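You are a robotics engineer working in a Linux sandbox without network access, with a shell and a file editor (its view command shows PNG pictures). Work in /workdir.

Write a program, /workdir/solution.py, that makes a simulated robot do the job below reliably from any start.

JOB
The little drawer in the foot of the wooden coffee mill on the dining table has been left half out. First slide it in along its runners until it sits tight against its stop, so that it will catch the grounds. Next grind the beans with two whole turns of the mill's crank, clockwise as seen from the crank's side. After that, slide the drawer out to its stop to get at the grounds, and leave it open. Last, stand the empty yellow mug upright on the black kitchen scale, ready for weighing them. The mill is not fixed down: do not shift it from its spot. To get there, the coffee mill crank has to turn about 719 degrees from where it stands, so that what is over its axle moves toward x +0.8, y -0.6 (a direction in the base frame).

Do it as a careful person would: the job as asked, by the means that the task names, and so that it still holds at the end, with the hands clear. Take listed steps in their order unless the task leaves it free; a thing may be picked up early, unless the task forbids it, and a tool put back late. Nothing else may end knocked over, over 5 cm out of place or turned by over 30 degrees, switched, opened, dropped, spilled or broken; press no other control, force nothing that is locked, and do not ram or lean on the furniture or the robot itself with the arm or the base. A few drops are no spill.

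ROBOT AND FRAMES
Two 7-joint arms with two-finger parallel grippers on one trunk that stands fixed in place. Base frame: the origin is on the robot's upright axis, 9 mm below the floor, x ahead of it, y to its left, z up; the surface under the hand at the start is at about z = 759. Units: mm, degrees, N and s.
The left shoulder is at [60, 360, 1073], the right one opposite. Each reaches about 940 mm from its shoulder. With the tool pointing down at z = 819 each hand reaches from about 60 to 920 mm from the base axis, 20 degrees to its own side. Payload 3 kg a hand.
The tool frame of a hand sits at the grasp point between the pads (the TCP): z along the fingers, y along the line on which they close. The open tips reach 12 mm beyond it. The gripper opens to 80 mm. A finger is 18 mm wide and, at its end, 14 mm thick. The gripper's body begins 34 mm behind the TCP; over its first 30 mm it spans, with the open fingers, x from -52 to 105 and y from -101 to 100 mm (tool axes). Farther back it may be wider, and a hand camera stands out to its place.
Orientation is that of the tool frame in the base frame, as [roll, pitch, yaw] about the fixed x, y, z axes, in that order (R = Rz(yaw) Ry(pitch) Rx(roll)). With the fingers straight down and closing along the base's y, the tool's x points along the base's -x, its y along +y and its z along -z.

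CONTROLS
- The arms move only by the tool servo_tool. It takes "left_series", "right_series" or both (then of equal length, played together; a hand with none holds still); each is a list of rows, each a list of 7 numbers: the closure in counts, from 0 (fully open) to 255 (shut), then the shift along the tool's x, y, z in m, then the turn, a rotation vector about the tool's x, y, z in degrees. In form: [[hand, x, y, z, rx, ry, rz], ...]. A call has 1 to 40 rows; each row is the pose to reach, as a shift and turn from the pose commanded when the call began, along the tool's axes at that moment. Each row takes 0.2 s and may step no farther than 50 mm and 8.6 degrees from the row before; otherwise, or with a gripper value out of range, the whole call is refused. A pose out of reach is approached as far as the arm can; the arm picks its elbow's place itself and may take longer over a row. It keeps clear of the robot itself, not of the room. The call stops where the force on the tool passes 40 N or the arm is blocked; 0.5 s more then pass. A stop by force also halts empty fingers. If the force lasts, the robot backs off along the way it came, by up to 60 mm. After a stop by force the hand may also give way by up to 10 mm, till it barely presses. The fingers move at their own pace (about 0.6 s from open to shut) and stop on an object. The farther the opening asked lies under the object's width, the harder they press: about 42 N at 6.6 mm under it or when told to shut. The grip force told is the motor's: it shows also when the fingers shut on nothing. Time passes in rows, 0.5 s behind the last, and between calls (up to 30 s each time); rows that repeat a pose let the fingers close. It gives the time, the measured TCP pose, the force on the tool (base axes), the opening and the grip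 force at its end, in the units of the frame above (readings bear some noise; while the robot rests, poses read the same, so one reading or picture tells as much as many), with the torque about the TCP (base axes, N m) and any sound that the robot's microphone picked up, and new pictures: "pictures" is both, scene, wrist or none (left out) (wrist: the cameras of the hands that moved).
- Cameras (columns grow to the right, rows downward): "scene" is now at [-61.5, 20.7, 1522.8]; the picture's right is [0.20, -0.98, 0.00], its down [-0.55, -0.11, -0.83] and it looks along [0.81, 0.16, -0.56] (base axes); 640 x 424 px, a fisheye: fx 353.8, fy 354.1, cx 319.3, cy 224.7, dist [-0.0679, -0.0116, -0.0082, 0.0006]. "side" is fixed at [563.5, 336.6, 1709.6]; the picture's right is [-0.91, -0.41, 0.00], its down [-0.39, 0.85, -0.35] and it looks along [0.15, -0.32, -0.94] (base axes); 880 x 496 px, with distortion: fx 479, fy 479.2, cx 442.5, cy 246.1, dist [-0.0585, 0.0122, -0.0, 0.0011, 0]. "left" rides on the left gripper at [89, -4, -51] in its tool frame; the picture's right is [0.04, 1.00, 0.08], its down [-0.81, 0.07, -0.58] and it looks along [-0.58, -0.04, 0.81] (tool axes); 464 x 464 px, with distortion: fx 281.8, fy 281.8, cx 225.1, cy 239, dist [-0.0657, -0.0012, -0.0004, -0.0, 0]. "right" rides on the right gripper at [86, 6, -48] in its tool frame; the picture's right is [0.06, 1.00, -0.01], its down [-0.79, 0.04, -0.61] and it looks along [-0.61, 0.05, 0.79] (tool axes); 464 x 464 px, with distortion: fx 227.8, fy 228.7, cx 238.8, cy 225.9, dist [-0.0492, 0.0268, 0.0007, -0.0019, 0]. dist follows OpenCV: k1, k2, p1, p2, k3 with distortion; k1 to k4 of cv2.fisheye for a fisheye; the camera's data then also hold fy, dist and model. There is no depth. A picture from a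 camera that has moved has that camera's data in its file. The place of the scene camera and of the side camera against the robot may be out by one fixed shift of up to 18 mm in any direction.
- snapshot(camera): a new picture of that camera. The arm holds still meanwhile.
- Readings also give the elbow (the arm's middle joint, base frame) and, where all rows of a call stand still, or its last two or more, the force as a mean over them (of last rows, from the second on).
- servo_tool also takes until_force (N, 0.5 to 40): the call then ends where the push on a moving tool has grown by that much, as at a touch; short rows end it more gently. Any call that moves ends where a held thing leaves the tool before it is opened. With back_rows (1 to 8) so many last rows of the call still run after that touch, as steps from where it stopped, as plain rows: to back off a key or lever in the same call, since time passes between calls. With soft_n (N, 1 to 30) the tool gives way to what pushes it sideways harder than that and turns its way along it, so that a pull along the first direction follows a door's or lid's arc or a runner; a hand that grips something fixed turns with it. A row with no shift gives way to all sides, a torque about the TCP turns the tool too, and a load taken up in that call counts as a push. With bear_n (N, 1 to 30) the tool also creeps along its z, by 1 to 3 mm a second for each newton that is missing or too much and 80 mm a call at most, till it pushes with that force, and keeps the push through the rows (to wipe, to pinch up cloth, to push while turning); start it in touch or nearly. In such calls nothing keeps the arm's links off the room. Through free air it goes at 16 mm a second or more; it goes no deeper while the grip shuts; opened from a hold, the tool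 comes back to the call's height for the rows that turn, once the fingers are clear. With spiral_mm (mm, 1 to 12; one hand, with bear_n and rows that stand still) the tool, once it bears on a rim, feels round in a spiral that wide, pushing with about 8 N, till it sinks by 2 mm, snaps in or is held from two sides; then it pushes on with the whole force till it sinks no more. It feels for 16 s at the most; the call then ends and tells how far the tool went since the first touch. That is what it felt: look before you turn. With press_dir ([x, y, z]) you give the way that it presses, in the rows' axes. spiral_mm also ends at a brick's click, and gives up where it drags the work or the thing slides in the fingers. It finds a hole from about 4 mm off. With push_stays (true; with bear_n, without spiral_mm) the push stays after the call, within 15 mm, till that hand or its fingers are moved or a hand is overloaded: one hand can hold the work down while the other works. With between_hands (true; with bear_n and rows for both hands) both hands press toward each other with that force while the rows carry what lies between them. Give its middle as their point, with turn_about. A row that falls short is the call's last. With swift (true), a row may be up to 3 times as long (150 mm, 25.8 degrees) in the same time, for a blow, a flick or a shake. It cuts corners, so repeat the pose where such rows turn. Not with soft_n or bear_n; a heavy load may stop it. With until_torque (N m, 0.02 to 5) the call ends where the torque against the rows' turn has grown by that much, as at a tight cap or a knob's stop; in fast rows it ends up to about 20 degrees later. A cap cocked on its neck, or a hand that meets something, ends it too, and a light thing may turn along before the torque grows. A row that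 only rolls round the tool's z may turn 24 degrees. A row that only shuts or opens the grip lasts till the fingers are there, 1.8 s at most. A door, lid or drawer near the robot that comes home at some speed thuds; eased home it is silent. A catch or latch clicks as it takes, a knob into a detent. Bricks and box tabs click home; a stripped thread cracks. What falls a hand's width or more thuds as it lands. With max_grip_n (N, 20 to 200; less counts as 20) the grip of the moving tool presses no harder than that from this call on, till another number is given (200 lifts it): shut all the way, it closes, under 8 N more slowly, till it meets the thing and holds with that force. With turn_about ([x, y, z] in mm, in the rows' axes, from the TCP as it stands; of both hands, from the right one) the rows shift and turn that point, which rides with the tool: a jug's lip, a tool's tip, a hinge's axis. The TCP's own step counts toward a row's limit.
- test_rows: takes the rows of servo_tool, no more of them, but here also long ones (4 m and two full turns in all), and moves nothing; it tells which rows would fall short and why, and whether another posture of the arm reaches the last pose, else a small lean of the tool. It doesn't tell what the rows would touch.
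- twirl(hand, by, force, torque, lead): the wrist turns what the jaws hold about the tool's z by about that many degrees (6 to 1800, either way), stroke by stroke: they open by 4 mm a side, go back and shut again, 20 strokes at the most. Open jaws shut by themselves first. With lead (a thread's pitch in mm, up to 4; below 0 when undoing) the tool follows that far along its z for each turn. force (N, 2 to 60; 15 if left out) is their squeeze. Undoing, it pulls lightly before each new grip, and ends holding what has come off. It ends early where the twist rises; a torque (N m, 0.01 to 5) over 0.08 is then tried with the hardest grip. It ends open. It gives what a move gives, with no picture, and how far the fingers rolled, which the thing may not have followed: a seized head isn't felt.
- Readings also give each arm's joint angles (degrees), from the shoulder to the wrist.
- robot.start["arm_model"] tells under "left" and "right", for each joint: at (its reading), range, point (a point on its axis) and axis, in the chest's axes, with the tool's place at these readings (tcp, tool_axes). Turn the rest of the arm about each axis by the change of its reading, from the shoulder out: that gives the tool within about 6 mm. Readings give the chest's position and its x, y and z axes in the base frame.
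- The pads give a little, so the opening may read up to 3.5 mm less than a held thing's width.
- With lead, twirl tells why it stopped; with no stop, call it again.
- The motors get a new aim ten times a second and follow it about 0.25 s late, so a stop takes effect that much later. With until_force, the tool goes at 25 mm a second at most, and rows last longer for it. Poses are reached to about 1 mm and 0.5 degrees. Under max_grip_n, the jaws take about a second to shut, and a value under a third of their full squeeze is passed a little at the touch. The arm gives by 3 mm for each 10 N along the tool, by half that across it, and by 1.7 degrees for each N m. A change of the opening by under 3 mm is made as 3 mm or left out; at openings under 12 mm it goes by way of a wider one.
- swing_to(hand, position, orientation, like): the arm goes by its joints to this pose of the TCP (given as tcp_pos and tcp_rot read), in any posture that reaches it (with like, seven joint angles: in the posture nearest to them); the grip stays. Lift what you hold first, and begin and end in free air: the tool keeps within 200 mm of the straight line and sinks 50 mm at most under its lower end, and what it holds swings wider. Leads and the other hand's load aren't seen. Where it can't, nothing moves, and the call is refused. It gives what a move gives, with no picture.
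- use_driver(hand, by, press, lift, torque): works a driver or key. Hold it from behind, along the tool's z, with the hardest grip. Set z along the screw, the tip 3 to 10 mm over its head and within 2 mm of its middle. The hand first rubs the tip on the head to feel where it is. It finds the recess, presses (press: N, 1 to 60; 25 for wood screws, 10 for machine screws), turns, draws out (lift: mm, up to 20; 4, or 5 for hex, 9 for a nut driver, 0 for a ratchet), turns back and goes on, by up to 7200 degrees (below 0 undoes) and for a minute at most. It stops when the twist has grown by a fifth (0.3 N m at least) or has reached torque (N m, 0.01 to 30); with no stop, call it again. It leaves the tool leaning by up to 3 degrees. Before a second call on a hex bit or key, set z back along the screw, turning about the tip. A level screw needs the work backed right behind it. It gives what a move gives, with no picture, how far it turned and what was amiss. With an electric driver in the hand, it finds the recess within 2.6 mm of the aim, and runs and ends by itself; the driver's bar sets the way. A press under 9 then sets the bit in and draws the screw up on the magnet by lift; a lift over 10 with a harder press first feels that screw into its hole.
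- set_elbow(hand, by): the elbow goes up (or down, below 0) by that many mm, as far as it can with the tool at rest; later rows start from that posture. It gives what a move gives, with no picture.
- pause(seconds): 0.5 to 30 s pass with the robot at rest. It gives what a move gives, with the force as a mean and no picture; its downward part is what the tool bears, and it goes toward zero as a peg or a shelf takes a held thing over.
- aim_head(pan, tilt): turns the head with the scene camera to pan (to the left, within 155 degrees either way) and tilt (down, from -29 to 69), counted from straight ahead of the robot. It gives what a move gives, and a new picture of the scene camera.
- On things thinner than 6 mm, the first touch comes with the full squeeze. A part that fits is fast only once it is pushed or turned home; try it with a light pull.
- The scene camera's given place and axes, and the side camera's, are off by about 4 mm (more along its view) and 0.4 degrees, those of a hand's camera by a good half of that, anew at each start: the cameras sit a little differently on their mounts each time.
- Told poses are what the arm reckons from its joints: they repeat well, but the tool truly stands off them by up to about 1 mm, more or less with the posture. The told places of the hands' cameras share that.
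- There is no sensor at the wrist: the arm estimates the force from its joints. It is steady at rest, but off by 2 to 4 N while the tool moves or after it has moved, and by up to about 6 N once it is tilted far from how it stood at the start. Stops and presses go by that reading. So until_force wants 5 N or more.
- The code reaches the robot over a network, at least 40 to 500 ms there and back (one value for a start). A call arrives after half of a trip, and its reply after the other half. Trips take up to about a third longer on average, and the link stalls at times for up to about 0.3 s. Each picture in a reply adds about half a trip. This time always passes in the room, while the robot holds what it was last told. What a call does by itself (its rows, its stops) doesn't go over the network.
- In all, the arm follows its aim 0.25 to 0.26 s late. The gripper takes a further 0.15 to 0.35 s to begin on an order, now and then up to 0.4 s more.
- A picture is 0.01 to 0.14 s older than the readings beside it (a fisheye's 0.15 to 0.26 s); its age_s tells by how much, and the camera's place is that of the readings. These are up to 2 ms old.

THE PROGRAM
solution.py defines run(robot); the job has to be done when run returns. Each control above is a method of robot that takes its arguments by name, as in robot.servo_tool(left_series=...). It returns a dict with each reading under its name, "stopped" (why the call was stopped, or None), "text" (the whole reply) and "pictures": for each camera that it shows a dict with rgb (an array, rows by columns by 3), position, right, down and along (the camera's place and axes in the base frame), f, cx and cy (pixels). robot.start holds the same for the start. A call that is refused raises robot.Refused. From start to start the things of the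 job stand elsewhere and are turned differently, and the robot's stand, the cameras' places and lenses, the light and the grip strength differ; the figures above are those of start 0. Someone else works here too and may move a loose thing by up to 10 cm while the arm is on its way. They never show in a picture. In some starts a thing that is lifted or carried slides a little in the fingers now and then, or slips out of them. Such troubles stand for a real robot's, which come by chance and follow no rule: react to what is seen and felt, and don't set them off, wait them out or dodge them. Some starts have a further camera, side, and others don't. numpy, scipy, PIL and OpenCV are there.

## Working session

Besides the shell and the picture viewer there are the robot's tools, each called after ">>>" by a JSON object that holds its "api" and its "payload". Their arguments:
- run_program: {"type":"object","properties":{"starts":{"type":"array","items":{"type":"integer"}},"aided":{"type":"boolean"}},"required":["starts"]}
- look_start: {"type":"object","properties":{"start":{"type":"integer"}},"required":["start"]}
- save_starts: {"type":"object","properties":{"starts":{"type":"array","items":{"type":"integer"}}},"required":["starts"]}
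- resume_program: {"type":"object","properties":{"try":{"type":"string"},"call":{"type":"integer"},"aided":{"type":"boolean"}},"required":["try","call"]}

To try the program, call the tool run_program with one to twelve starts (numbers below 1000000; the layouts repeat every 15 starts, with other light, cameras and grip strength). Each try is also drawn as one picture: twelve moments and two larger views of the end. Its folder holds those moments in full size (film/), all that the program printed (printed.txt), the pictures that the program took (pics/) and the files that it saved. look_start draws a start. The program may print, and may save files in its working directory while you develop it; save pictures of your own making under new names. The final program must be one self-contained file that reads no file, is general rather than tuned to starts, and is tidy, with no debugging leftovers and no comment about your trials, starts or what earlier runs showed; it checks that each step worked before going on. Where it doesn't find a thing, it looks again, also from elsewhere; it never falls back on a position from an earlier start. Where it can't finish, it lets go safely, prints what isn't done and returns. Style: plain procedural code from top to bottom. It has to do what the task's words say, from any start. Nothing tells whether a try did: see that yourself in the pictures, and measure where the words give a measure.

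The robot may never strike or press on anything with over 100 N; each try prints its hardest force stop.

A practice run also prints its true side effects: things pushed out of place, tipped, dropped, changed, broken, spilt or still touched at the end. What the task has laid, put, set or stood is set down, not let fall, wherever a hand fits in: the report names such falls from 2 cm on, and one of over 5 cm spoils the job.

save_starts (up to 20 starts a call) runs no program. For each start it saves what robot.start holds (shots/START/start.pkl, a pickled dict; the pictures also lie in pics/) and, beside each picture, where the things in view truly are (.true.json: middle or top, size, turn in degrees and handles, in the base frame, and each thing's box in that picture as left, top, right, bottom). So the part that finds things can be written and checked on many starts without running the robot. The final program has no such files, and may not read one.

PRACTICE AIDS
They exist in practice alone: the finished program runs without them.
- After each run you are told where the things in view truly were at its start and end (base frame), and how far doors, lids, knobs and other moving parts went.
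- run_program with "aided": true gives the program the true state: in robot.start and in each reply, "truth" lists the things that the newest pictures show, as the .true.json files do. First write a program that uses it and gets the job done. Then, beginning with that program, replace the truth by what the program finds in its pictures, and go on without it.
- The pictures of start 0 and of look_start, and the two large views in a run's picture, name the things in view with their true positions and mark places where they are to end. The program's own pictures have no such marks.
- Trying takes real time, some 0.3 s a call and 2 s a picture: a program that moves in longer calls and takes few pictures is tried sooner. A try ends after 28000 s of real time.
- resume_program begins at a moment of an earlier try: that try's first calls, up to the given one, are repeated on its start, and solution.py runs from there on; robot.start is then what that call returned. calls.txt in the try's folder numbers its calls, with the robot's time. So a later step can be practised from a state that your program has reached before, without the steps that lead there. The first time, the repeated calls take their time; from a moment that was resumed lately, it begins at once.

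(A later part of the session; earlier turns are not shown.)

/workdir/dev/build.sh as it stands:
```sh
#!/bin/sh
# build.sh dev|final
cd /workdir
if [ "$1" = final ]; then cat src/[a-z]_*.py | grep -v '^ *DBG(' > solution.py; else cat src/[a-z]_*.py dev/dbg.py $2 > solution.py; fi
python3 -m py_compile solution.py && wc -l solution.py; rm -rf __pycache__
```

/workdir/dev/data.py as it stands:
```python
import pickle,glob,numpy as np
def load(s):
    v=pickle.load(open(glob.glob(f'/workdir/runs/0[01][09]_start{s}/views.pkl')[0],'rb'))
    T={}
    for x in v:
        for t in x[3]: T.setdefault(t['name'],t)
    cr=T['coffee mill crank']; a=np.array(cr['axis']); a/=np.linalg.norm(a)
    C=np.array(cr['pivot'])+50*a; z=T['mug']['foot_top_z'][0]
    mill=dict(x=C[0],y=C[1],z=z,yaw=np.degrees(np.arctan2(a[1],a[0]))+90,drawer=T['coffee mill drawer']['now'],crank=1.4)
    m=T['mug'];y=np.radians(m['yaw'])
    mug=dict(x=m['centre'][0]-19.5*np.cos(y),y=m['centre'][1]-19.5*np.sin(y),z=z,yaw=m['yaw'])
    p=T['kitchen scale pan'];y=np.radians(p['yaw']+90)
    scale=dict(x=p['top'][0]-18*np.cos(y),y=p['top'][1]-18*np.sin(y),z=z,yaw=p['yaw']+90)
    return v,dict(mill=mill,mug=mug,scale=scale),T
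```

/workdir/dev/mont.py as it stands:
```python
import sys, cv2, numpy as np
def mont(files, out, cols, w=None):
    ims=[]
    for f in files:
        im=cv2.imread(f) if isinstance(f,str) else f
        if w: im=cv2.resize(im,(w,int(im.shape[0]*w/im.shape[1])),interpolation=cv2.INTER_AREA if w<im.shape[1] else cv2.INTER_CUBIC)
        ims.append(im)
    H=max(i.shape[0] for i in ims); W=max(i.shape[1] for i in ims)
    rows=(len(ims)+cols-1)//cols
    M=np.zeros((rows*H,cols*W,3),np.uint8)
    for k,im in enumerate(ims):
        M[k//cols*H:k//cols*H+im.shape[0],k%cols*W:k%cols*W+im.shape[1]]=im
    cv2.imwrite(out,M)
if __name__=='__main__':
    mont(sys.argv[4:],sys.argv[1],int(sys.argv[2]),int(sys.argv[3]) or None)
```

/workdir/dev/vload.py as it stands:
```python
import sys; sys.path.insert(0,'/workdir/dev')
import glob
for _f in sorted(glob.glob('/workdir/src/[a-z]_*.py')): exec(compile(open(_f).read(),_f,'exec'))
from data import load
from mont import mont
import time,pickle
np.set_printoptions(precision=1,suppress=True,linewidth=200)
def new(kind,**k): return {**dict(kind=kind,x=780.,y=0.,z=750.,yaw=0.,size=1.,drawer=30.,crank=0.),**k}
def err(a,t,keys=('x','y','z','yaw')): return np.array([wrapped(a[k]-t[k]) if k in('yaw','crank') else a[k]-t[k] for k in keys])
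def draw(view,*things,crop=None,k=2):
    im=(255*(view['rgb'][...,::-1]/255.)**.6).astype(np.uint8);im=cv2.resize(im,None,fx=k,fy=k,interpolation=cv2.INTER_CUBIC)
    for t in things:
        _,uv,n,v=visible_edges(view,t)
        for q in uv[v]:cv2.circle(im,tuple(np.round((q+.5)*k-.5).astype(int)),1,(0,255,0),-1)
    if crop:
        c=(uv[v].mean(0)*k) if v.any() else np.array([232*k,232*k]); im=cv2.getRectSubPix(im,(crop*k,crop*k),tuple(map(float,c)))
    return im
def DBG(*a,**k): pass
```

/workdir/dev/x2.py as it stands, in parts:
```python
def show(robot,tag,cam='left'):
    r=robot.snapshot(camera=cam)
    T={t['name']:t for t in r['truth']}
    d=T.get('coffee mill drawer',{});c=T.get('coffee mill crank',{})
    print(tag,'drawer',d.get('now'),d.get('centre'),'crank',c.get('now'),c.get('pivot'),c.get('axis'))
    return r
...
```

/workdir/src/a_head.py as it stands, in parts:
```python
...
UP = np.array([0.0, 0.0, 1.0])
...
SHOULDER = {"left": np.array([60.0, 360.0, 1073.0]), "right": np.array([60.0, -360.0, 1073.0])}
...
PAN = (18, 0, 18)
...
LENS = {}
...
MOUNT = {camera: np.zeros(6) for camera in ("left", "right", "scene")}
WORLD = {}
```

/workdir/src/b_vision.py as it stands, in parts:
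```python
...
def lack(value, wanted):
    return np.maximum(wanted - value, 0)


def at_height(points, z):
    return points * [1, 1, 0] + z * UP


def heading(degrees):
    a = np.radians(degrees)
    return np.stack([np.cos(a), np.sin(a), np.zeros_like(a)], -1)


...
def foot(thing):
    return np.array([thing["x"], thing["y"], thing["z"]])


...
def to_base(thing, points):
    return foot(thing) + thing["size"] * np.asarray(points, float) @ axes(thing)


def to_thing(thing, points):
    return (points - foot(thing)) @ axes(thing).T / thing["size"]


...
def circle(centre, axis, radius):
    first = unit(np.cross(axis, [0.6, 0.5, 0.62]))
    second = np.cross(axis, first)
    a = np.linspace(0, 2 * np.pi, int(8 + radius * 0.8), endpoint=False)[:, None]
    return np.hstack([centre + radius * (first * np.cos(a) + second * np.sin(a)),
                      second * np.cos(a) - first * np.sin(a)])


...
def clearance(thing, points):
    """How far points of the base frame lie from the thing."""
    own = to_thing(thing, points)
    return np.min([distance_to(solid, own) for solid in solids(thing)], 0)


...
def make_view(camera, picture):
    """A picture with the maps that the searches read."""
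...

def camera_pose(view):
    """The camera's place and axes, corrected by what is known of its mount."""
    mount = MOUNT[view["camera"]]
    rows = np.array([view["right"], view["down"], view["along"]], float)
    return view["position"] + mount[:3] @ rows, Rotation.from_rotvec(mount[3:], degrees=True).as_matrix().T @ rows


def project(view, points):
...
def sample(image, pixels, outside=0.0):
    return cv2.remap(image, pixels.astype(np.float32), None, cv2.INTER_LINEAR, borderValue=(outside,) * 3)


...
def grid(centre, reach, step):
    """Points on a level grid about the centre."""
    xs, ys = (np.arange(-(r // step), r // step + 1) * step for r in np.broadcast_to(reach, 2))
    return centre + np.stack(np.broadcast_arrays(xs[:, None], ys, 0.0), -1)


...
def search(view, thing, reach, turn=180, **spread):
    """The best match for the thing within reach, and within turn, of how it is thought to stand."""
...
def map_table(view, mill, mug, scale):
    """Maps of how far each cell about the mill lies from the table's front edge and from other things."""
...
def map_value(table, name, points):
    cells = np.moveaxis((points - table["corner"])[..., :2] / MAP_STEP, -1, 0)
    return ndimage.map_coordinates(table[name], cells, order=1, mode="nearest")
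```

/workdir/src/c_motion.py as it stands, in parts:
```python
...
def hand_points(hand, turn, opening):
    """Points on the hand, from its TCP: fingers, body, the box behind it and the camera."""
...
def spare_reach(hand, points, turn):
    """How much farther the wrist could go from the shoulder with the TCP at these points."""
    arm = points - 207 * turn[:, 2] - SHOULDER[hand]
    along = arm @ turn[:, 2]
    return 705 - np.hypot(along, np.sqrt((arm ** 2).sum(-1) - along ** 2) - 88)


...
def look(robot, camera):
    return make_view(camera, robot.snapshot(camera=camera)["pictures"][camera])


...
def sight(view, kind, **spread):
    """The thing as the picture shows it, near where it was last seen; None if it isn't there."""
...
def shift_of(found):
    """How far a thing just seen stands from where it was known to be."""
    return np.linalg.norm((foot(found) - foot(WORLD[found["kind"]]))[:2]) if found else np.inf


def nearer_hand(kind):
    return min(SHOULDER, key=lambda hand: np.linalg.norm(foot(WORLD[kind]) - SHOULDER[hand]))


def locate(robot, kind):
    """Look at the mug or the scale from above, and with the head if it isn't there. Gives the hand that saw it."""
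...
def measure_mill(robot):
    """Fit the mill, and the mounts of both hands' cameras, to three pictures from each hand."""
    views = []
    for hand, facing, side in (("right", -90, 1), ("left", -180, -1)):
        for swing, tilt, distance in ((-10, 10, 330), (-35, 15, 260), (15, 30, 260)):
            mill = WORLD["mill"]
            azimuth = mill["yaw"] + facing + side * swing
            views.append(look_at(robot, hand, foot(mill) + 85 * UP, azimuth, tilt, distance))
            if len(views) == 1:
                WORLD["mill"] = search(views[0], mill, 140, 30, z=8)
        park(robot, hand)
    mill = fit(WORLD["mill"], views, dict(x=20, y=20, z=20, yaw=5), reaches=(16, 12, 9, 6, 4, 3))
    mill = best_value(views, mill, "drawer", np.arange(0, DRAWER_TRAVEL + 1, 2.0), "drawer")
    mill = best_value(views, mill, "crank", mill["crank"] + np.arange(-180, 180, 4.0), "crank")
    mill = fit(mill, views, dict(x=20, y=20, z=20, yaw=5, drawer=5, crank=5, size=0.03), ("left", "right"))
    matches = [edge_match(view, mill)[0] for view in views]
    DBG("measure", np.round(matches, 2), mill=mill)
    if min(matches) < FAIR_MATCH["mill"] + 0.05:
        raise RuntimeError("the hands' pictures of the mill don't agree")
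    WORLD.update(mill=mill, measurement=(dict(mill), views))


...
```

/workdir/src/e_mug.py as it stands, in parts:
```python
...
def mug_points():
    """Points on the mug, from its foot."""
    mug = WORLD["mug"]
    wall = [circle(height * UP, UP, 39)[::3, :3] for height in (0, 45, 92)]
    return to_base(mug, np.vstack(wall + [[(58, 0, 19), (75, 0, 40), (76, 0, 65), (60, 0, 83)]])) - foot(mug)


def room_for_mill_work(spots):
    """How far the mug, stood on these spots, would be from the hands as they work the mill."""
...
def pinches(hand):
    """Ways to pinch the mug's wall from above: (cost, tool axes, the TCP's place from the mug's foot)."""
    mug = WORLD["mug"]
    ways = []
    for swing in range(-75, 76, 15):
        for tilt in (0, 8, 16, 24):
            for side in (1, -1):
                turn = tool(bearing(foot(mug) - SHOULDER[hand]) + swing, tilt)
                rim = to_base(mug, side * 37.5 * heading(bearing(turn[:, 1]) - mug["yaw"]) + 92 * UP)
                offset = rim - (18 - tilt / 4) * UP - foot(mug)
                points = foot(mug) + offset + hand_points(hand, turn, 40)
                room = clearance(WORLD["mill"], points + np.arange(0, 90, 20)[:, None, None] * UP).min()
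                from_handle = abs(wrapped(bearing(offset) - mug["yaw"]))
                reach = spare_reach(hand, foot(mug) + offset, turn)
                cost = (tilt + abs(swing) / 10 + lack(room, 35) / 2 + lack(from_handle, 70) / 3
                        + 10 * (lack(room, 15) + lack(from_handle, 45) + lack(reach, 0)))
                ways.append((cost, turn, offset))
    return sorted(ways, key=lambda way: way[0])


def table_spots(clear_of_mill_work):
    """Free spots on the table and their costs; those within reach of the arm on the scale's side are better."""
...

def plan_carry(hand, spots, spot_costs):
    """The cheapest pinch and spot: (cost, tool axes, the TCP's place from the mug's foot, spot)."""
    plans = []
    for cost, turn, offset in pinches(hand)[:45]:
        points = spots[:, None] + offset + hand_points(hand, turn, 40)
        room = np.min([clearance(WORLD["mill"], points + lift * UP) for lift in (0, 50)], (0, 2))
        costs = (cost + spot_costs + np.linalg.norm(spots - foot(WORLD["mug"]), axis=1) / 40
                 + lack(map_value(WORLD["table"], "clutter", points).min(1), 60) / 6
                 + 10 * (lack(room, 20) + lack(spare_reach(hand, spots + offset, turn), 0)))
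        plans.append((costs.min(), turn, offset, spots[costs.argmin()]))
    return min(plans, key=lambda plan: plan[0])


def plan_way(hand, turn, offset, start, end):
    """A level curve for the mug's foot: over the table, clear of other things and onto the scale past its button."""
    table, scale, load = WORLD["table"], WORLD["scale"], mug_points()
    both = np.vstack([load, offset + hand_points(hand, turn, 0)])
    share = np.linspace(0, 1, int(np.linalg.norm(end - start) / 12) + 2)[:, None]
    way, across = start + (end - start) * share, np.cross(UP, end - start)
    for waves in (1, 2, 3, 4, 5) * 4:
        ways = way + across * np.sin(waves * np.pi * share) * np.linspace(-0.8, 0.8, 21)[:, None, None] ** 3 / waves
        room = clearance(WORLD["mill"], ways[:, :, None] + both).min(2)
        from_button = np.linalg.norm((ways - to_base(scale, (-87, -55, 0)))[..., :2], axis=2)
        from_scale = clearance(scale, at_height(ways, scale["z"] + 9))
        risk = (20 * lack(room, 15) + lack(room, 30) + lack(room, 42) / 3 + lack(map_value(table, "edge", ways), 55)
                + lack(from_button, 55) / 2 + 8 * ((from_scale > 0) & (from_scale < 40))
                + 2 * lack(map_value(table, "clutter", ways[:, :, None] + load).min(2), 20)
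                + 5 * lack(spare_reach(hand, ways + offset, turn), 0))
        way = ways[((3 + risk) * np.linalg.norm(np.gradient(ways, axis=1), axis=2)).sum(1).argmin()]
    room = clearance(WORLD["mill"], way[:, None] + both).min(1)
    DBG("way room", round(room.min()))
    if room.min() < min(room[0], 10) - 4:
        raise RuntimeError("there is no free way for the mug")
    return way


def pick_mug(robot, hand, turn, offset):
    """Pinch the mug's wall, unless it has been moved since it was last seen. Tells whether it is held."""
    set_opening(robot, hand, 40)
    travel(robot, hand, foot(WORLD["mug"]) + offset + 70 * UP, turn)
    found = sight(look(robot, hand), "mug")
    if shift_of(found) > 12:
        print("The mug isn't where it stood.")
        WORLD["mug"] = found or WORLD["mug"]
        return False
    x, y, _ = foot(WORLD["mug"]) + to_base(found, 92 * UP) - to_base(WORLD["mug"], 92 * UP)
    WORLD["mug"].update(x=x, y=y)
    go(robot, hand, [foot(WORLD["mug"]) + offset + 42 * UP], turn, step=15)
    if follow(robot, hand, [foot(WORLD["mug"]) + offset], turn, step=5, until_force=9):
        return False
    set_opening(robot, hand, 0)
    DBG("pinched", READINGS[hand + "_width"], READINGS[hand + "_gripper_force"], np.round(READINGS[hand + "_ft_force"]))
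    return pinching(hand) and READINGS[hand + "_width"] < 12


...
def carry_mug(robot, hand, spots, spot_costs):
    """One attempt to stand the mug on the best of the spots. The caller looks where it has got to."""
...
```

```bash
cd /workdir && cat > dev/t10.py <<'E'
from vload import *
R=[]
for d in sorted(glob.glob('/workdir/runs/01[347]_*')):
    V=pickle.load(open(d+'/views.pkl','rb'))
    for i,(cam,pic,W,T,M,P) in enumerate(V):
        if cam=='scene' or np.linalg.norm(P[0]-foot(W['mug'])-145*UP)>45: continue
        for k in M: MOUNT[k][:]=M[k]
        WORLD.update({k:dict(W[k]) for k in W});v=make_view(cam,pic)
        f=sight(v,'mug');R.append((f['match'] if f else 0,d[-11:],i,v,f or W['mug'],M))
R.sort(key=lambda r:r[0]);print([(round(float(r[0]),2),r[1],r[2]) for r in R[:12]],len(R));o=[]
for r in R[:6]:
    for k in r[5]: MOUNT[k][:]=r[5][k]
    o.append(cv2.resize(draw(r[3],r[4]),(620,620),interpolation=cv2.INTER_AREA))
mont(o,'/workdir/dev/m1.png',3)
E
python3 dev/t10.py; grep measure runs/014_start31/log.txt runs/017_start58/log.txt | cut -c1-100
```

```text
[(0.31, '017_start60', 30), (0.34, '014_start31', 34), (0.4, '017_start50', 30), (0.42, '014_start34', 38), (0.42, '/013_start3', 54), (0.42, '014_start37', 36), (0.44, '/013_start6', 10), (0.44, '/013_start6', 36), (0.45, '/013_start6', 33), (0.45, '017_start54', 12), (0.45, '/013_start3', 10), (0.46, '017_start60', 33)] 78
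runs/014_start31/log.txt:36s measure [0.51 0.5  0.49 0.4  0.37 0.49] x=833.6(+0.1) y=53.3(+0.3) z=74
runs/017_start58/log.txt:38s measure [0.43 0.44 0.42 0.49 0.55 0.59] x=846.2(+2.1) y=-11.3(+0.1) z=7
```

View /workdir/dev/m1.png

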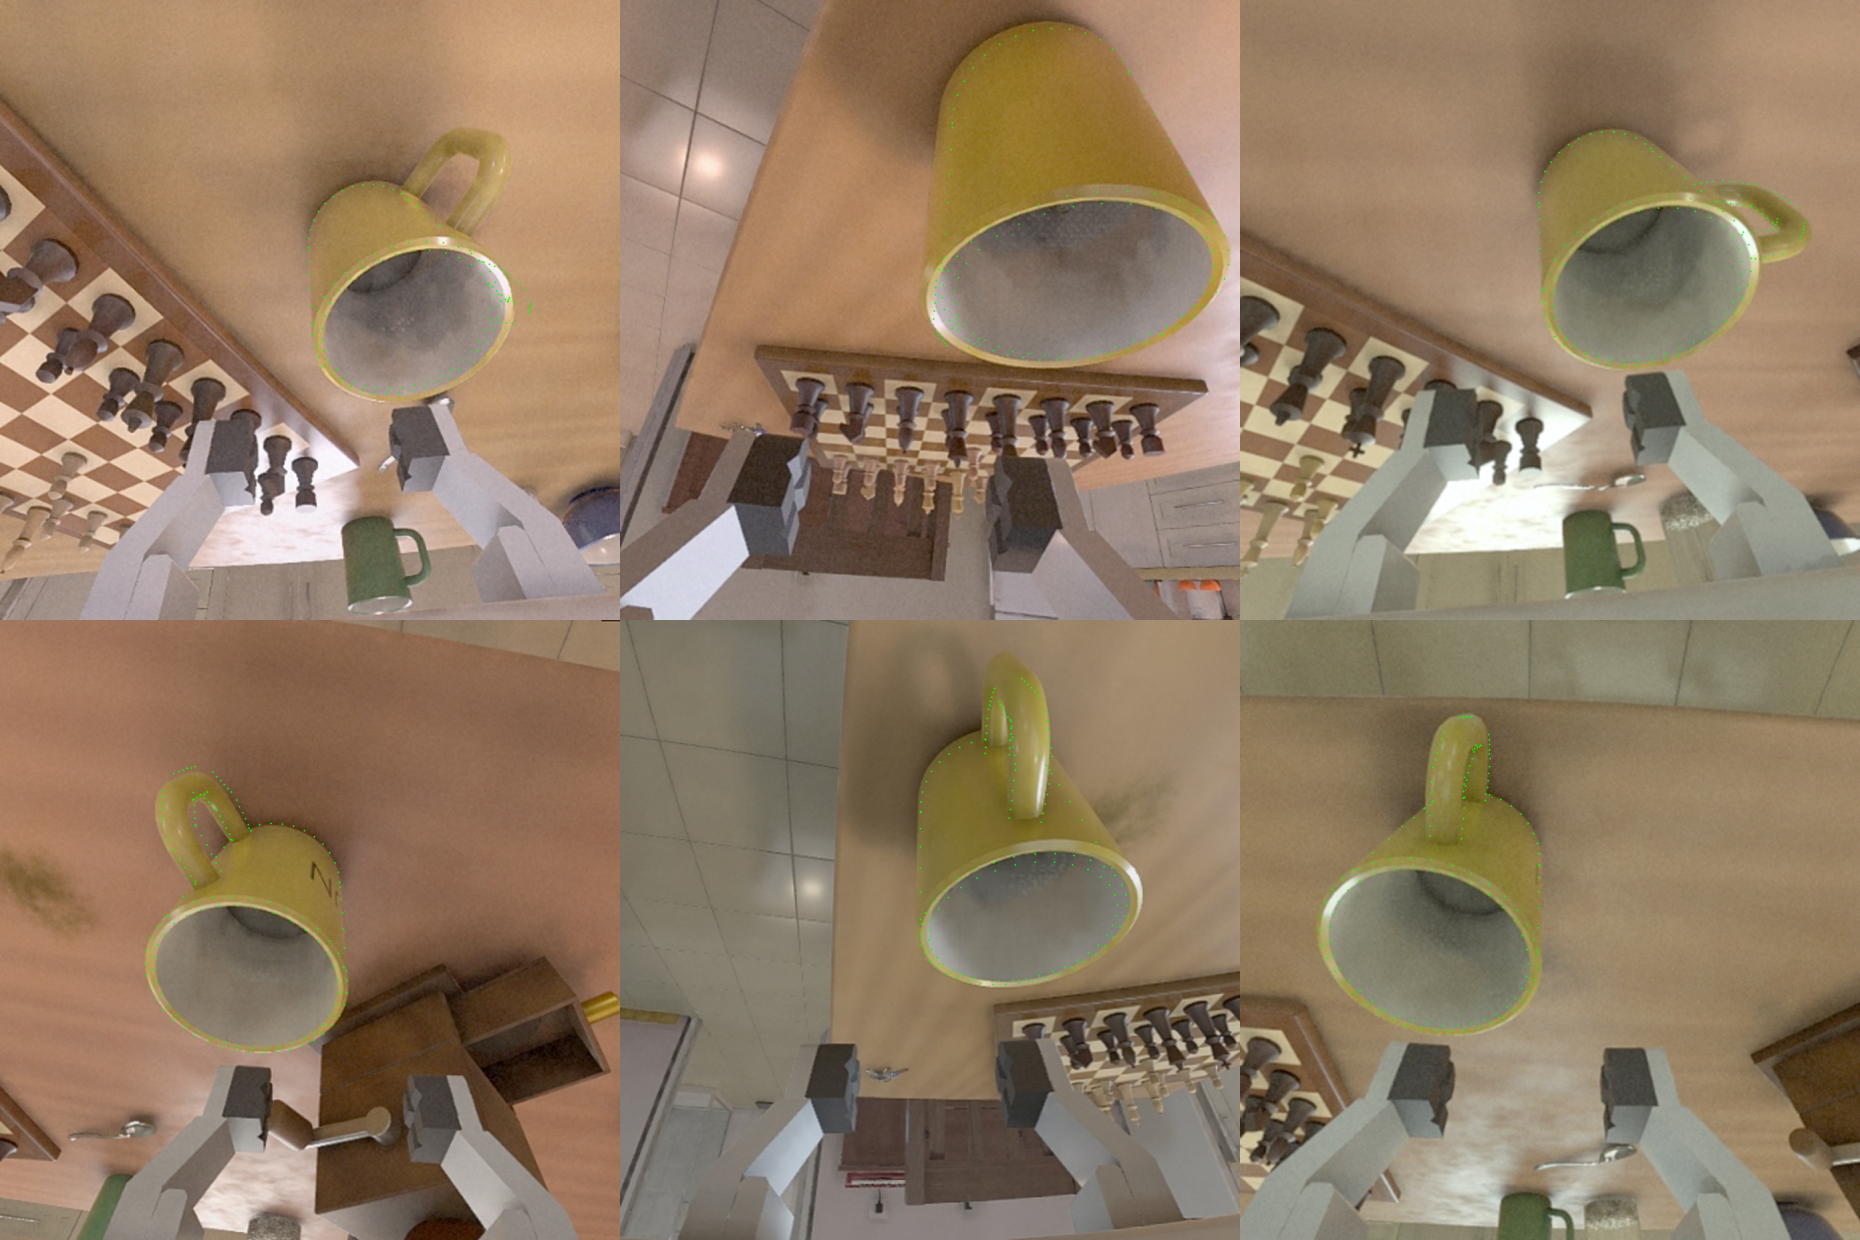

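```bash
cd /workdir && python3 - <<'E'
def sub(f,a,b):
    s=open(f).read(); assert s.count(a)==1,(f,a,s.count(a)); open(f,'w').write(s.replace(a,b))
sub('src/b_vision.py','''def camera_pose(''','''def halved(view):
    """The view at half its resolution, for a thing so close that the model's small errors would show."""
    return make_view(view["camera"], dict(view, rgb=cv2.pyrDown(view["rgb"]),
                                          **{key: view[key] / 2 for key in ("f", "fy", "cx", "cy")}))


def camera_pose(''')
sub('src/e_mug.py','''sight(look(robot, hand), "mug")''','''sight(halved(look(robot, hand)), "mug")''')
sub('dev/t10.py','v=make_view(cam,pic)\n','v=halved(make_view(cam,pic))\n')
sub('dev/t10.py',"f or W['mug'],M))","f or W['mug'],M,np.hypot(f['x']-T['mug']['x'],f['y']-T['mug']['y']) if f else 99,shift_of(f)))")
open('dev/t10.py','a').write("R.sort(key=lambda r:-r[6]);print([(round(float(r[6]),1),round(float(r[7]),1),r[1],r[2]) for r in R[:14]],np.median([r[6] for r in R]))\n")
E
python3 dev/t10.py
```

```text
[(0.4, '017_start60', 30), (0.4, '017_start54', 12), (0.45, '014_start31', 34), (0.47, '014_start30', 30), (0.49, '017_start51', 34), (0.49, '017_start55', 31), (0.5, '014_start42', 33), (0.5, '/013_start3', 54), (0.5, '017_start50', 30), (0.5, '014_start34', 38), (0.5, '/013_start8', 10), (0.5, '/013_start6', 10)] 78
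[(11.5, 65.9, '014_start44', 32), (11.2, 14.8, '017_start54', 10), (10.2, 37.7, '014_start41', 34), (5.1, 3.7, '014_start31', 34), (4.7, 36.1, '014_start30', 30), (3.4, 4.0, '017_start60', 30), (3.4, 45.4, '017_start62', 33), (3.0, 1.9, '017_start56', 34), (2.9, 3.8, '/013_start6', 10), (2.9, 1.2, '/013_start9', 36), (2.7, 0.3, '017_start61', 34), (2.7, 0.4, '014_start31', 10), (2.6, 0.9, '/013_start8', 10), (2.5, 3.1, '/013_start3', 54)] 1.3635692328833282
```

```bash
cd /workdir && sed -i 's/if min(matches) < FAIR_MATCH\["mill"\] + 0.05:/if min(matches) < FAIR_MATCH["mill"]:/' src/c_motion.py && cat > dev/t11.py <<'E'
from vload import *
from multiprocessing import Pool
def one(s):
    rng=np.random.default_rng(s)
    v,t,T=load(s);hv=make_view('scene',v[0][1])
    WORLD.update({k:new(k,**t[k]) for k in t})
    for h,i in(('right',1),('left',7)):
        p,R=v[i][2];LENS[h]=((v[i][1]['position']-p)@R,v[i][1]['along']@R)
    seen=search(hv,WORLD['mill'],50,20);hv['position']=hv['position']+foot(WORLD['mill'])-foot(seen)
    tb=WORLD['table']=map_table(hv,*[WORLD[k] for k in t])
    cells=grid(foot(WORLD['mill'])-[20,0,0],(260,540),2.5);im=sample(hv['rgb'],project(hv,cells))[...,::-1].copy()
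    m0=dict(WORLD['mug']);out=[]
    while len(out)<14:
        p=foot(m0)+rng.uniform(50,130)*heading(rng.uniform(0,360));WORLD['mug']=dict(m0,x=p[0],y=p[1],yaw=rng.uniform(0,360));WORLD['mill'].update(drawer=32,crank=2)
        P=p+mug_points()
        if clearance(WORLD['mill'],P).min()<8 or clearance(WORLD['scale'],P).min()<5 or map_value(tb,'edge',p[None])[0]<38 or map_value(tb,'clutter',P).min()<4: continue
        log=f"{s} {np.round(p[:2])} rel{np.round(to_thing(WORLD['mill'],p)[:2])} yaw{WORLD['mug']['yaw']:.0f}";ok=True
        def do(h,sp,c):
            nonlocal log
            cost,turn,off,spot=plan_carry(h,sp,c);st=foot(WORLD['mug']);lv=max(st[2],spot[2])+25
            log+=f' | {h} c{cost:.0f} t{np.degrees(np.arccos(-turn[2,2])):.0f} reach{spare_reach(h,st+off,turn):.0f}'
            if cost>250: raise RuntimeError('grip')
            plan_way(h,turn,off,at_height(st,lv),at_height(spot,lv));WORLD['mug'].update(zip('xyz',spot))
        try:
            if room_for_mill_work(foot(WORLD['mug']))<=25: do(nearer_hand('mug'),*table_spots(True))
            WORLD['mill']['drawer']=65;pan=to_base(WORLD["scale"], [PAN])
            for k in range(3):
                if nearer_hand('mug')=='left' or plan_carry('left',pan,0)[0]<=50: break
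                do('right',*table_spots(False))
            else: raise RuntimeError('relay loop')
            do('left',pan,0)
        except RuntimeError as e: ok=False;log+=' FAIL '+str(e)
        out.append((ok,log))
        for q in (P[::1] if not ok else p[None]):
            q=(q-cells[0,0])/2.5;cv2.circle(im,(int(q[1]),int(q[0])),2 if ok else 1,(0,255,0) if ok else (0,0,255),-1)
    return out,im[::-1,::-1]
R=Pool(8).map(one,range(15,30))
for out,_ in R:
    for ok,l in out:
        if not ok: print(l)
print(sum(ok for o,_ in R for ok,_ in o),'of',14*15);mont([r[1] for r in R],'dev/m1.png',3)
E
nproc; OMP_NUM_THREADS=1 timeout 560 python3 dev/t11.py
```

```text
2
```

```bash
cd /workdir && pkill -f t11.py; sed -i 's/Pool(8)/Pool(2)/; s/^def one(s):/cv2.setNumThreads(0)\ndef one(s):/; s/out.append((ok,log))/out.append((ok,log));print(log,file=sys.stderr,flush=True)/' dev/t11.py; echo ok
```

```text
ok
```

```bash
cd /workdir && OMP_NUM_THREADS=1 OPENBLAS_NUM_THREADS=1 timeout 2400 python3 dev/t11.py 2> dev/t11.log
```

```text
Still running in the background as job /tmp/bash_jobs.1000/a171e1b37ea6 (pid 3426).
```

```bash
cd /workdir && wc -l dev/t11.log; grep FAIL dev/t11.log
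```

```text
133 dev/t11.log
22 [ 947. -170.] rel[-237.   56.] yaw177 | right c358 t24 reach-32 FAIL grip
22 [ 946. -150.] rel[-222.   41.] yaw150 | right c388 t24 reach-35 FAIL grip
23 [ 935. -148.] rel[-256.   16.] yaw298 | right c306 t24 reach-27 FAIL grip
```

```bash
cd /workdir && cat /tmp/bash_jobs.1000/a171e1b37ea6/stdout; grep -E 'c(1[0-9][0-9]|2[0-4][0-9]|[6-9][0-9]) ' dev/t11.log; ls dev; python3 - <<'E'
import pickle,numpy as np
s=pickle.load(open('/workdir/shots/0/start.pkl','rb'));print(s['arm_model']['right'])
E
```

```text
22 [ 947. -170.] rel[-237.   56.] yaw177 | right c358 t24 reach-32 FAIL grip
22 [ 946. -150.] rel[-222.   41.] yaw150 | right c388 t24 reach-35 FAIL grip
23 [ 935. -148.] rel[-256.   16.] yaw298 | right c306 t24 reach-27 FAIL grip
26 [903. -58.] rel[-155.  -11.] yaw253 | right c459 t24 reach-33 FAIL grip
27 [ 954. -333.] rel[-327.  219.] yaw109 | right c255 t24 reach-22 FAIL grip
27 [ 975. -245.] rel[-288.  138.] yaw124 | right c524 t24 reach-49 FAIL grip
27 [ 974. -290.] rel[-316.  173.] yaw5 | right c475 t24 reach-44 FAIL grip
27 [ 950. -264.] rel[-281.  168.] yaw358 | right c257 t24 reach-22 FAIL grip
29 [ 983. -255.] rel[-339.  110.] yaw219 | right c581 t24 reach-54 FAIL grip
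29 [ 934. -139.] rel[-227.   53.] yaw237 | right c310 t24 reach-27 FAIL grip
200 of 210
19 [ 937. -324.] rel[-354.   79.] yaw157 | right c68 t24 reach-3 | left c11 t0 reach45
22 [891. -93.] rel[-144.   34.] yaw184 | right c69 t24 reach-1 | left c32 t16 reach0
22 [903. -76.] rel[-142.   13.] yaw67 | right c234 t24 reach-18 | left c10 t0 reach49
26 [845. -76.] rel[-122.   40.] yaw24 | right c88 t8 reach-1 | left c32 t16 reach2
26 [885. -77.] rel[-153.   15.] yaw200 | right c72 t24 reach-2 | left c31 t16 reach4
26 [875. -65.] rel[-137.   13.] yaw223 | right c124 t24 reach4 | left c31 t16 reach4
29 [ 923. -184.] rel[-247.   94.] yaw7 | right c100 t24 reach-7 | left c11 t0 reach44
29 [ 939. -259.] rel[-307.  142.] yaw314 | right c139 t24 reach-10 | left c11 t0 reach41
build.sh
crop.py
data.py
dbg.py
drop.py
fit2.py
fitdims.py
lib0.py
m1.png
m2.png
margins.py
mont.py
moves.py
show.py
src_014
summ.py
t1.py
t10.py
t11.log
t11.py
t2.py
t3.py
t4.py
t5.py
t6.py
t7.py
t8.py
t9.py
vis0.py
vload.py
x1.py
x2.py
x3.py
x4.py
x5.py
x6.py
x7.py
{'at': [5.5, 7.19, 2.63, 114.57, -0.4, 58.2, 8.33], 'range': [[-164.0, 164.0], [-99.0, 99.0], [-164.0, 164.0], [6.0, 174.0], [-164.0, 164.0], [-33.0, 179.0], [-209.0, 119.0]], 'point': [[60.0, -360.0, 0.0], [60.0, -360.0, 0.0], [99.4, -356.2, 313.5], [180.4, -344.6, 303.2], [546.5, -291.7, 171.3], [546.5, -291.7, 171.3], [633.7, -279.0, 64.3]], 'axis': [[0.0, 0.0, 1.0], [-0.0958, 0.9954, 0.0], [0.1246, 0.012, 0.9921], [-0.141, 0.99, 0.0058], [0.8414, 0.1229, -0.5263], [-0.1447, 0.9895, -0.0002], [0.0009, -0.0001, -1.0]], 'slides': [False, False, False, False, False, False, False], 'tcp': [633.8, -279.0, -35.7], 'tool_axes': [[-1.0, 0.0002, -0.0009], [0.0002, 1.0, -0.0001], [0.0009, -0.0001, -1.0]]}
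```

```bash
cd /workdir && python3 - <<'E'
def sub(f,a,b):
    s=open(f).read(); assert s.count(a)==1,(f,a,s.count(a)); open(f,'w').write(s.replace(a,b))
f='src/e_mug.py'
sub(f,'for tilt in (0, 8, 16, 24):','for tilt in range(0, 41, 8):')
sub(f,'''                cost = (tilt + abs(swing) / 10 + lack(room, 35) / 2 + lack(from_handle, 70) / 3
                        + 10 * (lack(room, 15) + lack(from_handle, 45) + lack(reach, 0)))
''','''                from_clutter = map_value(WORLD["table"], "clutter", points[points[:, 2] < rim[2] + 10]).min()
                cost = (tilt + 2 * lack(24, tilt) + abs(swing) / 10 + lack(room, 35) / 2
                        + (lack(from_handle, 70) + lack(from_clutter, 30)) / 3
                        + 10 * (lack(room, 15) + lack(from_handle, 45) + lack(reach, 0)))
''')
E
cat > dev/far.py <<'E'

# ---- practice only: stand the mug far out first
grind=open_drawer=leave_drawer_open=lambda robot:None
def shut_drawer(robot):
    locate(robot,'mug')
    spots,costs=table_spots(False)
    d=np.linalg.norm((spots-SHOULDER['right'])[:,:2],axis=1);k=(abs(d-912)<12)&(spots[:,1]<-140)
    print('far spots',k.sum())
    carry_mug(robot,'right',spots[k],abs(d[k]-912)*10)
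E
dev/build.sh dev dev/far.py
```

```text
1107 solution.py
```

>>> {"api": "run_program", "payload": {"starts": [52,57,59], "aided": true}}

```text
start 52: the program ran to its end; ended at 310 s after 142 calls; force stops 0; side effects: mill drawer was not taken as far as it goes; picture: runs/018_start52/film.png
truly, at the start (base frame, mm): coffee mill drawer middle [775.0, 52.0, 782.0], slid to 30.0 (shut 0.0, open 65.0); coffee mill crank middle [785.0, -48.0, 848.0], turned to 1.4 degrees (shut 0.0, open 360.0); mug middle [812.0, -119.0, 800.0], turned 179.0 degrees; kitchen scale pan top [752.0, 333.0, 772.0], turned -101.0 degrees; kitchen scale tare button middle [640.0, 298.0, 773.0], slid to -0.0 (shut 0.0, open 2.0); kitchen scale middle [734.0, 336.0, 763.0], turned -101.0 degrees; coffee mill middle [804.0, 27.0, 840.0], turned -130.0 degrees
truly, at the end (base frame, mm): coffee mill drawer middle [775.0, 52.0, 782.0], slid to 30.0 (shut 0.0, open 65.0); coffee mill crank middle [785.0, -48.0, 848.0], turned to 1.4 degrees (shut 0.0, open 360.0); mug middle [812.0, -119.0, 800.0], turned 179.0 degrees; kitchen scale pan top [752.0, 333.0, 772.0], turned -101.0 degrees; kitchen scale tare button middle [640.0, 298.0, 773.0], slid to -0.0 (shut 0.0, open 2.0)
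truly, parts that move: coffee mill drawer slides from 0 (shut) to 65 (open) mm: 30 at the start, 30 to 30 on the way, 30 at the end; coffee mill crank turns from 0 (shut) to 360 (open) degrees: 1.4 at the start, 1.4 to 1.4 on the way, 1.4 at the end; kitchen scale tare button slides from 0 (shut) to 2 (open) mm: -0 at the start, -0 to -0 on the way, -0 at the end; spray bottle trigger turns from 0 (shut) to 20 (open) degrees: -0 at the start, -0 to -0 on the way, -0 at the end
far spots 25
Trouble: there is no safe grip on the mug
far spots 25
Trouble: there is no safe grip on the mug
far spots 24
Trouble: there is no safe grip on the mug
far spots 25
Trouble: there is no safe grip on the mug
far spots 24
Trouble: there is no safe grip on the mug
far spots 25
Trouble: there is no safe grip on the mug
Not done: shut the drawer, turn the crank twice, open the drawer, stand the mug on the scale, check that the drawer is open

start 57: the program ran to its end; ended at 347 s after 153 calls; force stops 0; side effects: mill drawer was not taken as far as it goes; picture: runs/018_start57/film.png
truly, at the start (base frame, mm): coffee mill drawer middle [805.0, 70.0, 768.0], slid to 34.0 (shut 0.0, open 65.0); coffee mill crank middle [822.0, -32.0, 835.0], turned to 1.4 degrees (shut 0.0, open 360.0); mug middle [841.0, -281.0, 786.0], turned -137.0 degrees; kitchen scale pan top [768.0, 336.0, 758.0], turned -92.0 degrees; kitchen scale tare button middle [662.0, 286.0, 759.0], slid to -0.0 (shut 0.0, open 2.0); kitchen scale middle [750.0, 337.0, 749.0], turned -92.0 degrees; coffee mill middle [838.0, 44.0, 826.0], turned -129.0 degrees; chess rook middle [851.0, -413.0, 776.0], turned -171.0 degrees; chess knight middle [895.0, -405.0, 779.0], turned -171.0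 degrees; chess pawn middle [858.0, -457.0, 773.0], turned 99.0 degrees; chess bishop middle [940.0, -398.0, 782.0], turned -171.0 degrees
truly, at the end (base frame, mm): coffee mill drawer middle [805.0, 70.0, 768.0], slid to 34.0 (shut 0.0, open 65.0); coffee mill crank middle [822.0, -32.0, 835.0], turned to 1.4 degrees (shut 0.0, open 360.0); mug middle [841.0, -281.0, 786.0], turned -137.0 degrees; kitchen scale pan top [768.0, 336.0, 758.0], turned -92.0 degrees
truly, parts that move: coffee mill drawer slides from 0 (shut) to 65 (open) mm: 34 at the start, 34 to 34 on the way, 34 at the end; coffee mill crank turns from 0 (shut) to 360 (open) degrees: 1.4 at the start, 1.4 to 1.4 on the way, 1.4 at the end; kitchen scale tare button slides from 0 (shut) to 2 (open) mm: -0 at the start, -0 to -0 on the way, -0 at the end
far spots 21
Trouble: there is no safe grip on the mug
far spots 21
Trouble: there is no safe grip on the mug
far spots 21
Trouble: there is no safe grip on the mug
far spots 21
Trouble: there is no safe grip on the mug
far spots 21
Trouble: there is no safe grip on the mug
far spots 20
Trouble: there is no safe grip on the mug
Not done: shut the drawer, turn the crank twice, open the drawer, stand the mug on the scale, check that the drawer is open

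start 59: the program ran to its end; ended at 191 s after 76 calls; force stops 0; side effects: mill drawer was not taken as far as it goes; picture: runs/018_start59/film.png
truly, at the start (base frame, mm): coffee mill drawer middle [763.0, 73.0, 777.0], slid to 31.8 (shut 0.0, open 65.0); coffee mill crank middle [776.0, -28.0, 843.0], turned to 1.4 degrees (shut 0.0, open 360.0); mug middle [867.0, -217.0, 795.0], turned 110.0 degrees; kitchen scale pan top [737.0, 355.0, 767.0], turned -68.0 degrees; kitchen scale tare button middle [661.0, 265.0, 768.0], slid to -0.0 (shut 0.0, open 2.0); kitchen scale middle [720.0, 348.0, 758.0], turned -68.0 degrees; coffee mill middle [794.0, 48.0, 835.0], turned -129.0 degrees; spray bottle trigger middle [867.0, 563.0, 975.0], turned to -0.0 degrees (shut 0.0, open 20.0); chess rook middle [757.0, -468.0, 785.0], turned -156.0 degrees; chess knight middle [798.0, -450.0, 788.0], turned -156.0 degrees; spray bottle middle [831.0, 560.0, 884.0], turned -175.0 degrees; chess bishop middle [839.0, -431.0, 791.0], turned -156.0 degrees
truly, at the end (base frame, mm): coffee mill drawer middle [763.0, 73.0, 777.0], slid to 31.8 (shut 0.0, open 65.0); coffee mill crank middle [776.0, -28.0, 843.0], turned to 1.4 degrees (shut 0.0, open 360.0); mug middle [730.0, 372.0, 813.0], turned 105.0 degrees; spray bottle trigger middle [867.0, 563.0, 975.0], turned to -0.0 degrees (shut 0.0, open 20.0); chess rook middle [757.0, -468.0, 785.0], turned -156.0 degrees; kitchen scale tare button middle [661.0, 265.0, 768.0], slid to -0.0 (shut 0.0, open 2.0)
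truly, parts that move: coffee mill drawer slides from 0 (shut) to 65 (open) mm: 31.8 at the start, 31.8 to 31.8 on the way, 31.8 at the end; coffee mill crank turns from 0 (shut) to 360 (open) degrees: 1.4 at the start, 1.4 to 1.4 on the way, 1.4 at the end; kitchen scale tare button slides from 0 (shut) to 2 (open) mm: -0 at the start, -0 to -0 on the way, -0 at the end; spray bottle trigger turns from 0 (shut) to 20 (open) degrees: -0 at the start, -0 to -0 on the way, -0 at the end
far spots 13
Done: shut the drawer
Done: turn the crank twice
Done: open the drawer
Done: stand the mug on the scale
Done: check that the drawer is open
```

```bash
cd /workdir && tail -n 26 runs/018_start59/log.txt | cut -c1-130; python3 - <<'E'
def sub(f,a,b):
    s=open(f).read(); assert s.count(a)==1,(f,a,s.count(a)); open(f,'w').write(s.replace(a,b))
f='src/e_mug.py'
s=open(f).read();a=s[s.index('def plan_carry'):s.index('def plan_way')]
sub(f,a,'''def plan_carry(hand, spots, spot_costs):
    """The cheapest pinch and spot: (cost, tool axes, the TCP's place from the mug's foot, spot)."""
    spot_costs = spot_costs + np.linalg.norm(spots - foot(WORLD["mug"]), axis=1) / 40
    best = (np.inf, None, None, None)
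    for cost, turn, offset in pinches(hand):
        if cost + spot_costs.min() > best[0]:
            break
        points = spots[:, None] + offset + hand_points(hand, turn, 40)
        room = np.min([clearance(WORLD["mill"], points + lift * UP) for lift in (0, 50)], (0, 2))
        costs = (cost + spot_costs + lack(map_value(WORLD["table"], "clutter", points).min(1), 60) / 6
                 + 10 * (lack(room, 20) + lack(spare_reach(hand, spots + offset, turn), 0)))
        if costs.min() < best[0]:
            best = (costs.min(), turn, offset, spots[costs.argmin()])
    return best


''')
E
dev/build.sh dev dev/far.py
```

```text
59s sight mug right 0.6 x=873.3(-0.4) y=-235.0(+0.4) z=749.7(+0.7) yaw=108.0(-2.0) size=1.000 tilt=0
59s plan right 194 az -21 tilt 40 [-14. -35.  84.] [ 960. -275.  750.]
59s way room 122
67s sight mug right 0.52 x=873.2(-0.5) y=-234.2(+1.2) z=749.7(+0.7) yaw=114.0(+4.0) size=1.000 tilt=0
74s pinched 5.9 33.2 [ 2.  2. -1.]
79s carried None 5.7
84s down stopped in row 21  [0.1 0.4 1.1] 5.7
92s sight mug right 0.65 x=961.4(-0.6) y=-280.7(-0.2) z=749.7(+0.7) yaw=108.0(+0.0) size=0.997 tilt=0
92s plan right 133 az -25 tilt 40 [-16. -34.  84.] [666. -79. 750.]
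92s way room 42
104s sight mug right 0.47 x=961.4(-0.6) y=-278.9(+1.6) z=749.7(+0.7) yaw=108.0(+0.0) size=0.997 tilt=0
112s pinched 6.2 32.5 [-1.  0. -1.]
121s carried None 5.7
126s down stopped in row 18  [-0.3 -0.1  2.7] 5.7
134s sight mug right 0.6 x=667.7(-0.1) y=-82.8(+1.1) z=749.7(+0.7) yaw=102.0(-2.0) size=1.001 tilt=0
141s swung right [ 32. -37. -43. 140. -25.  71.   5.] [ -3. -26. -13. 140.  -6.  66. -12.] [ -2. -27. -13. 141.  -6.  66. -12.]
143s sight scale left 0.77 x=719.4(-1.0) y=348.0(-0.2) z=749.7(+0.7) yaw=22.2(+0.2) size=0.997
143s plan left 11 az -36 tilt 0 [-22. -30.  74.] [736. 355. 768.]
143s way room 42
153s sight mug left 0.58 x=666.5(-1.2) y=-84.1(-0.2) z=749.7(+0.7) yaw=102.0(-2.0) size=1.001 tilt=0
160s pinched 5.9 32.9 [ 0.  1. -0.]
171s carried None 5.9
171s sight scale scene 0.48 x=720.0(-0.3) y=348.6(+0.4) z=749.7(+0.7) yaw=22.0(-0.0) size=0.997
177s down stopped in row 21  [ 1.  -0.7  0.9] 5.9
184s sight mug left 0.65 x=734.4(-0.7) y=352.9(-0.3) z=767.7(+0.7) yaw=102.0(-3.0) size=1.004 tilt=0
187s sight scale left 0.67 x=719.4(-0.9) y=348.6(+0.4) z=749.7(+0.7) yaw=22.3(+0.3) size=0.998
1110 solution.py
```

>>> {"api": "run_program", "payload": {"starts": [52,57], "aided": true}}

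```text
start 52: the program ran to its end; ended at 313 s after 147 calls; force stops 0; side effects: mill drawer was not taken as far as it goes; picture: runs/019_start52/film.png
truly, at the start (base frame, mm): coffee mill drawer middle [775.0, 52.0, 782.0], slid to 30.0 (shut 0.0, open 65.0); coffee mill crank middle [785.0, -48.0, 848.0], turned to 1.4 degrees (shut 0.0, open 360.0); mug middle [812.0, -119.0, 800.0], turned 179.0 degrees; kitchen scale pan top [752.0, 333.0, 772.0], turned -101.0 degrees; kitchen scale tare button middle [640.0, 298.0, 773.0], slid to -0.0 (shut 0.0, open 2.0); kitchen scale middle [734.0, 336.0, 763.0], turned -101.0 degrees; coffee mill middle [804.0, 27.0, 840.0], turned -130.0 degrees
truly, at the end (base frame, mm): coffee mill drawer middle [775.0, 52.0, 782.0], slid to 30.0 (shut 0.0, open 65.0); coffee mill crank middle [785.0, -48.0, 848.0], turned to 1.4 degrees (shut 0.0, open 360.0); mug middle [812.0, -119.0, 800.0], turned 179.0 degrees; kitchen scale pan top [752.0, 333.0, 772.0], turned -101.0 degrees; kitchen scale tare button middle [640.0, 298.0, 773.0], slid to -0.0 (shut 0.0, open 2.0)
truly, parts that move: coffee mill drawer slides from 0 (shut) to 65 (open) mm: 30 at the start, 30 to 30 on the way, 30 at the end; coffee mill crank turns from 0 (shut) to 360 (open) degrees: 1.4 at the start, 1.4 to 1.4 on the way, 1.4 at the end; kitchen scale tare button slides from 0 (shut) to 2 (open) mm: -0 at the start, -0 to -0 on the way, -0 at the end; spray bottle trigger turns from 0 (shut) to 20 (open) degrees: -0 at the start, -0 to -0 on the way, -0 at the end
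far spots 24
Trouble: there is no safe grip on the mug
far spots 24
Trouble: there is no safe grip on the mug
far spots 25
Trouble: there is no safe grip on the mug
far spots 24
Trouble: there is no safe grip on the mug
far spots 24
Trouble: there is no safe grip on the mug
far spots 25
Trouble: there is no safe grip on the mug
Not done: shut the drawer, turn the crank twice, open the drawer, stand the mug on the scale, check that the drawer is open

start 57: the program ran to its end; ended at 167 s after 78 calls; force stops 0; side effects: mill drawer was not taken as far as it goes; picture: runs/019_start57/film.png
truly, at the start (base frame, mm): coffee mill drawer middle [805.0, 70.0, 768.0], slid to 34.0 (shut 0.0, open 65.0); coffee mill crank middle [822.0, -32.0, 835.0], turned to 1.4 degrees (shut 0.0, open 360.0); mug middle [841.0, -281.0, 786.0], turned -137.0 degrees; kitchen scale pan top [768.0, 336.0, 758.0], turned -92.0 degrees; kitchen scale tare button middle [662.0, 286.0, 759.0], slid to -0.0 (shut 0.0, open 2.0); kitchen scale middle [750.0, 337.0, 749.0], turned -92.0 degrees; coffee mill middle [838.0, 44.0, 826.0], turned -129.0 degrees; chess rook middle [851.0, -413.0, 776.0], turned -171.0 degrees; chess knight middle [895.0, -405.0, 779.0], turned -171.0 degrees; chess pawn middle [858.0, -457.0, 773.0], turned 99.0 degrees; chess bishop middle [940.0, -398.0, 782.0], turned -171.0 degrees
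truly, at the end (base frame, mm): coffee mill drawer middle [805.0, 70.0, 768.0], slid to 34.0 (shut 0.0, open 65.0); coffee mill crank middle [822.0, -32.0, 835.0], turned to 1.4 degrees (shut 0.0, open 360.0); mug middle [756.0, 325.0, 804.0], turned -131.0 degrees; kitchen scale pan top [768.0, 336.0, 758.0], turned -92.0 degrees; kitchen scale tare button middle [662.0, 286.0, 759.0], slid to -0.0 (shut 0.0, open 2.0)
truly, parts that move: coffee mill drawer slides from 0 (shut) to 65 (open) mm: 34 at the start, 34 to 34 on the way, 34 at the end; coffee mill crank turns from 0 (shut) to 360 (open) degrees: 1.4 at the start, 1.4 to 1.4 on the way, 1.4 at the end; kitchen scale tare button slides from 0 (shut) to 2 (open) mm: -0 at the start, -0 to -0 on the way, -0 at the end; spray bottle trigger turns from 0 (shut) to 20 (open) degrees: -0 at the start, -0 to -0 on the way, -0 at the end
far spots 5
Done: shut the drawer
Done: turn the crank twice
Done: open the drawer
Done: stand the mug on the scale
Done: check that the drawer is open
```

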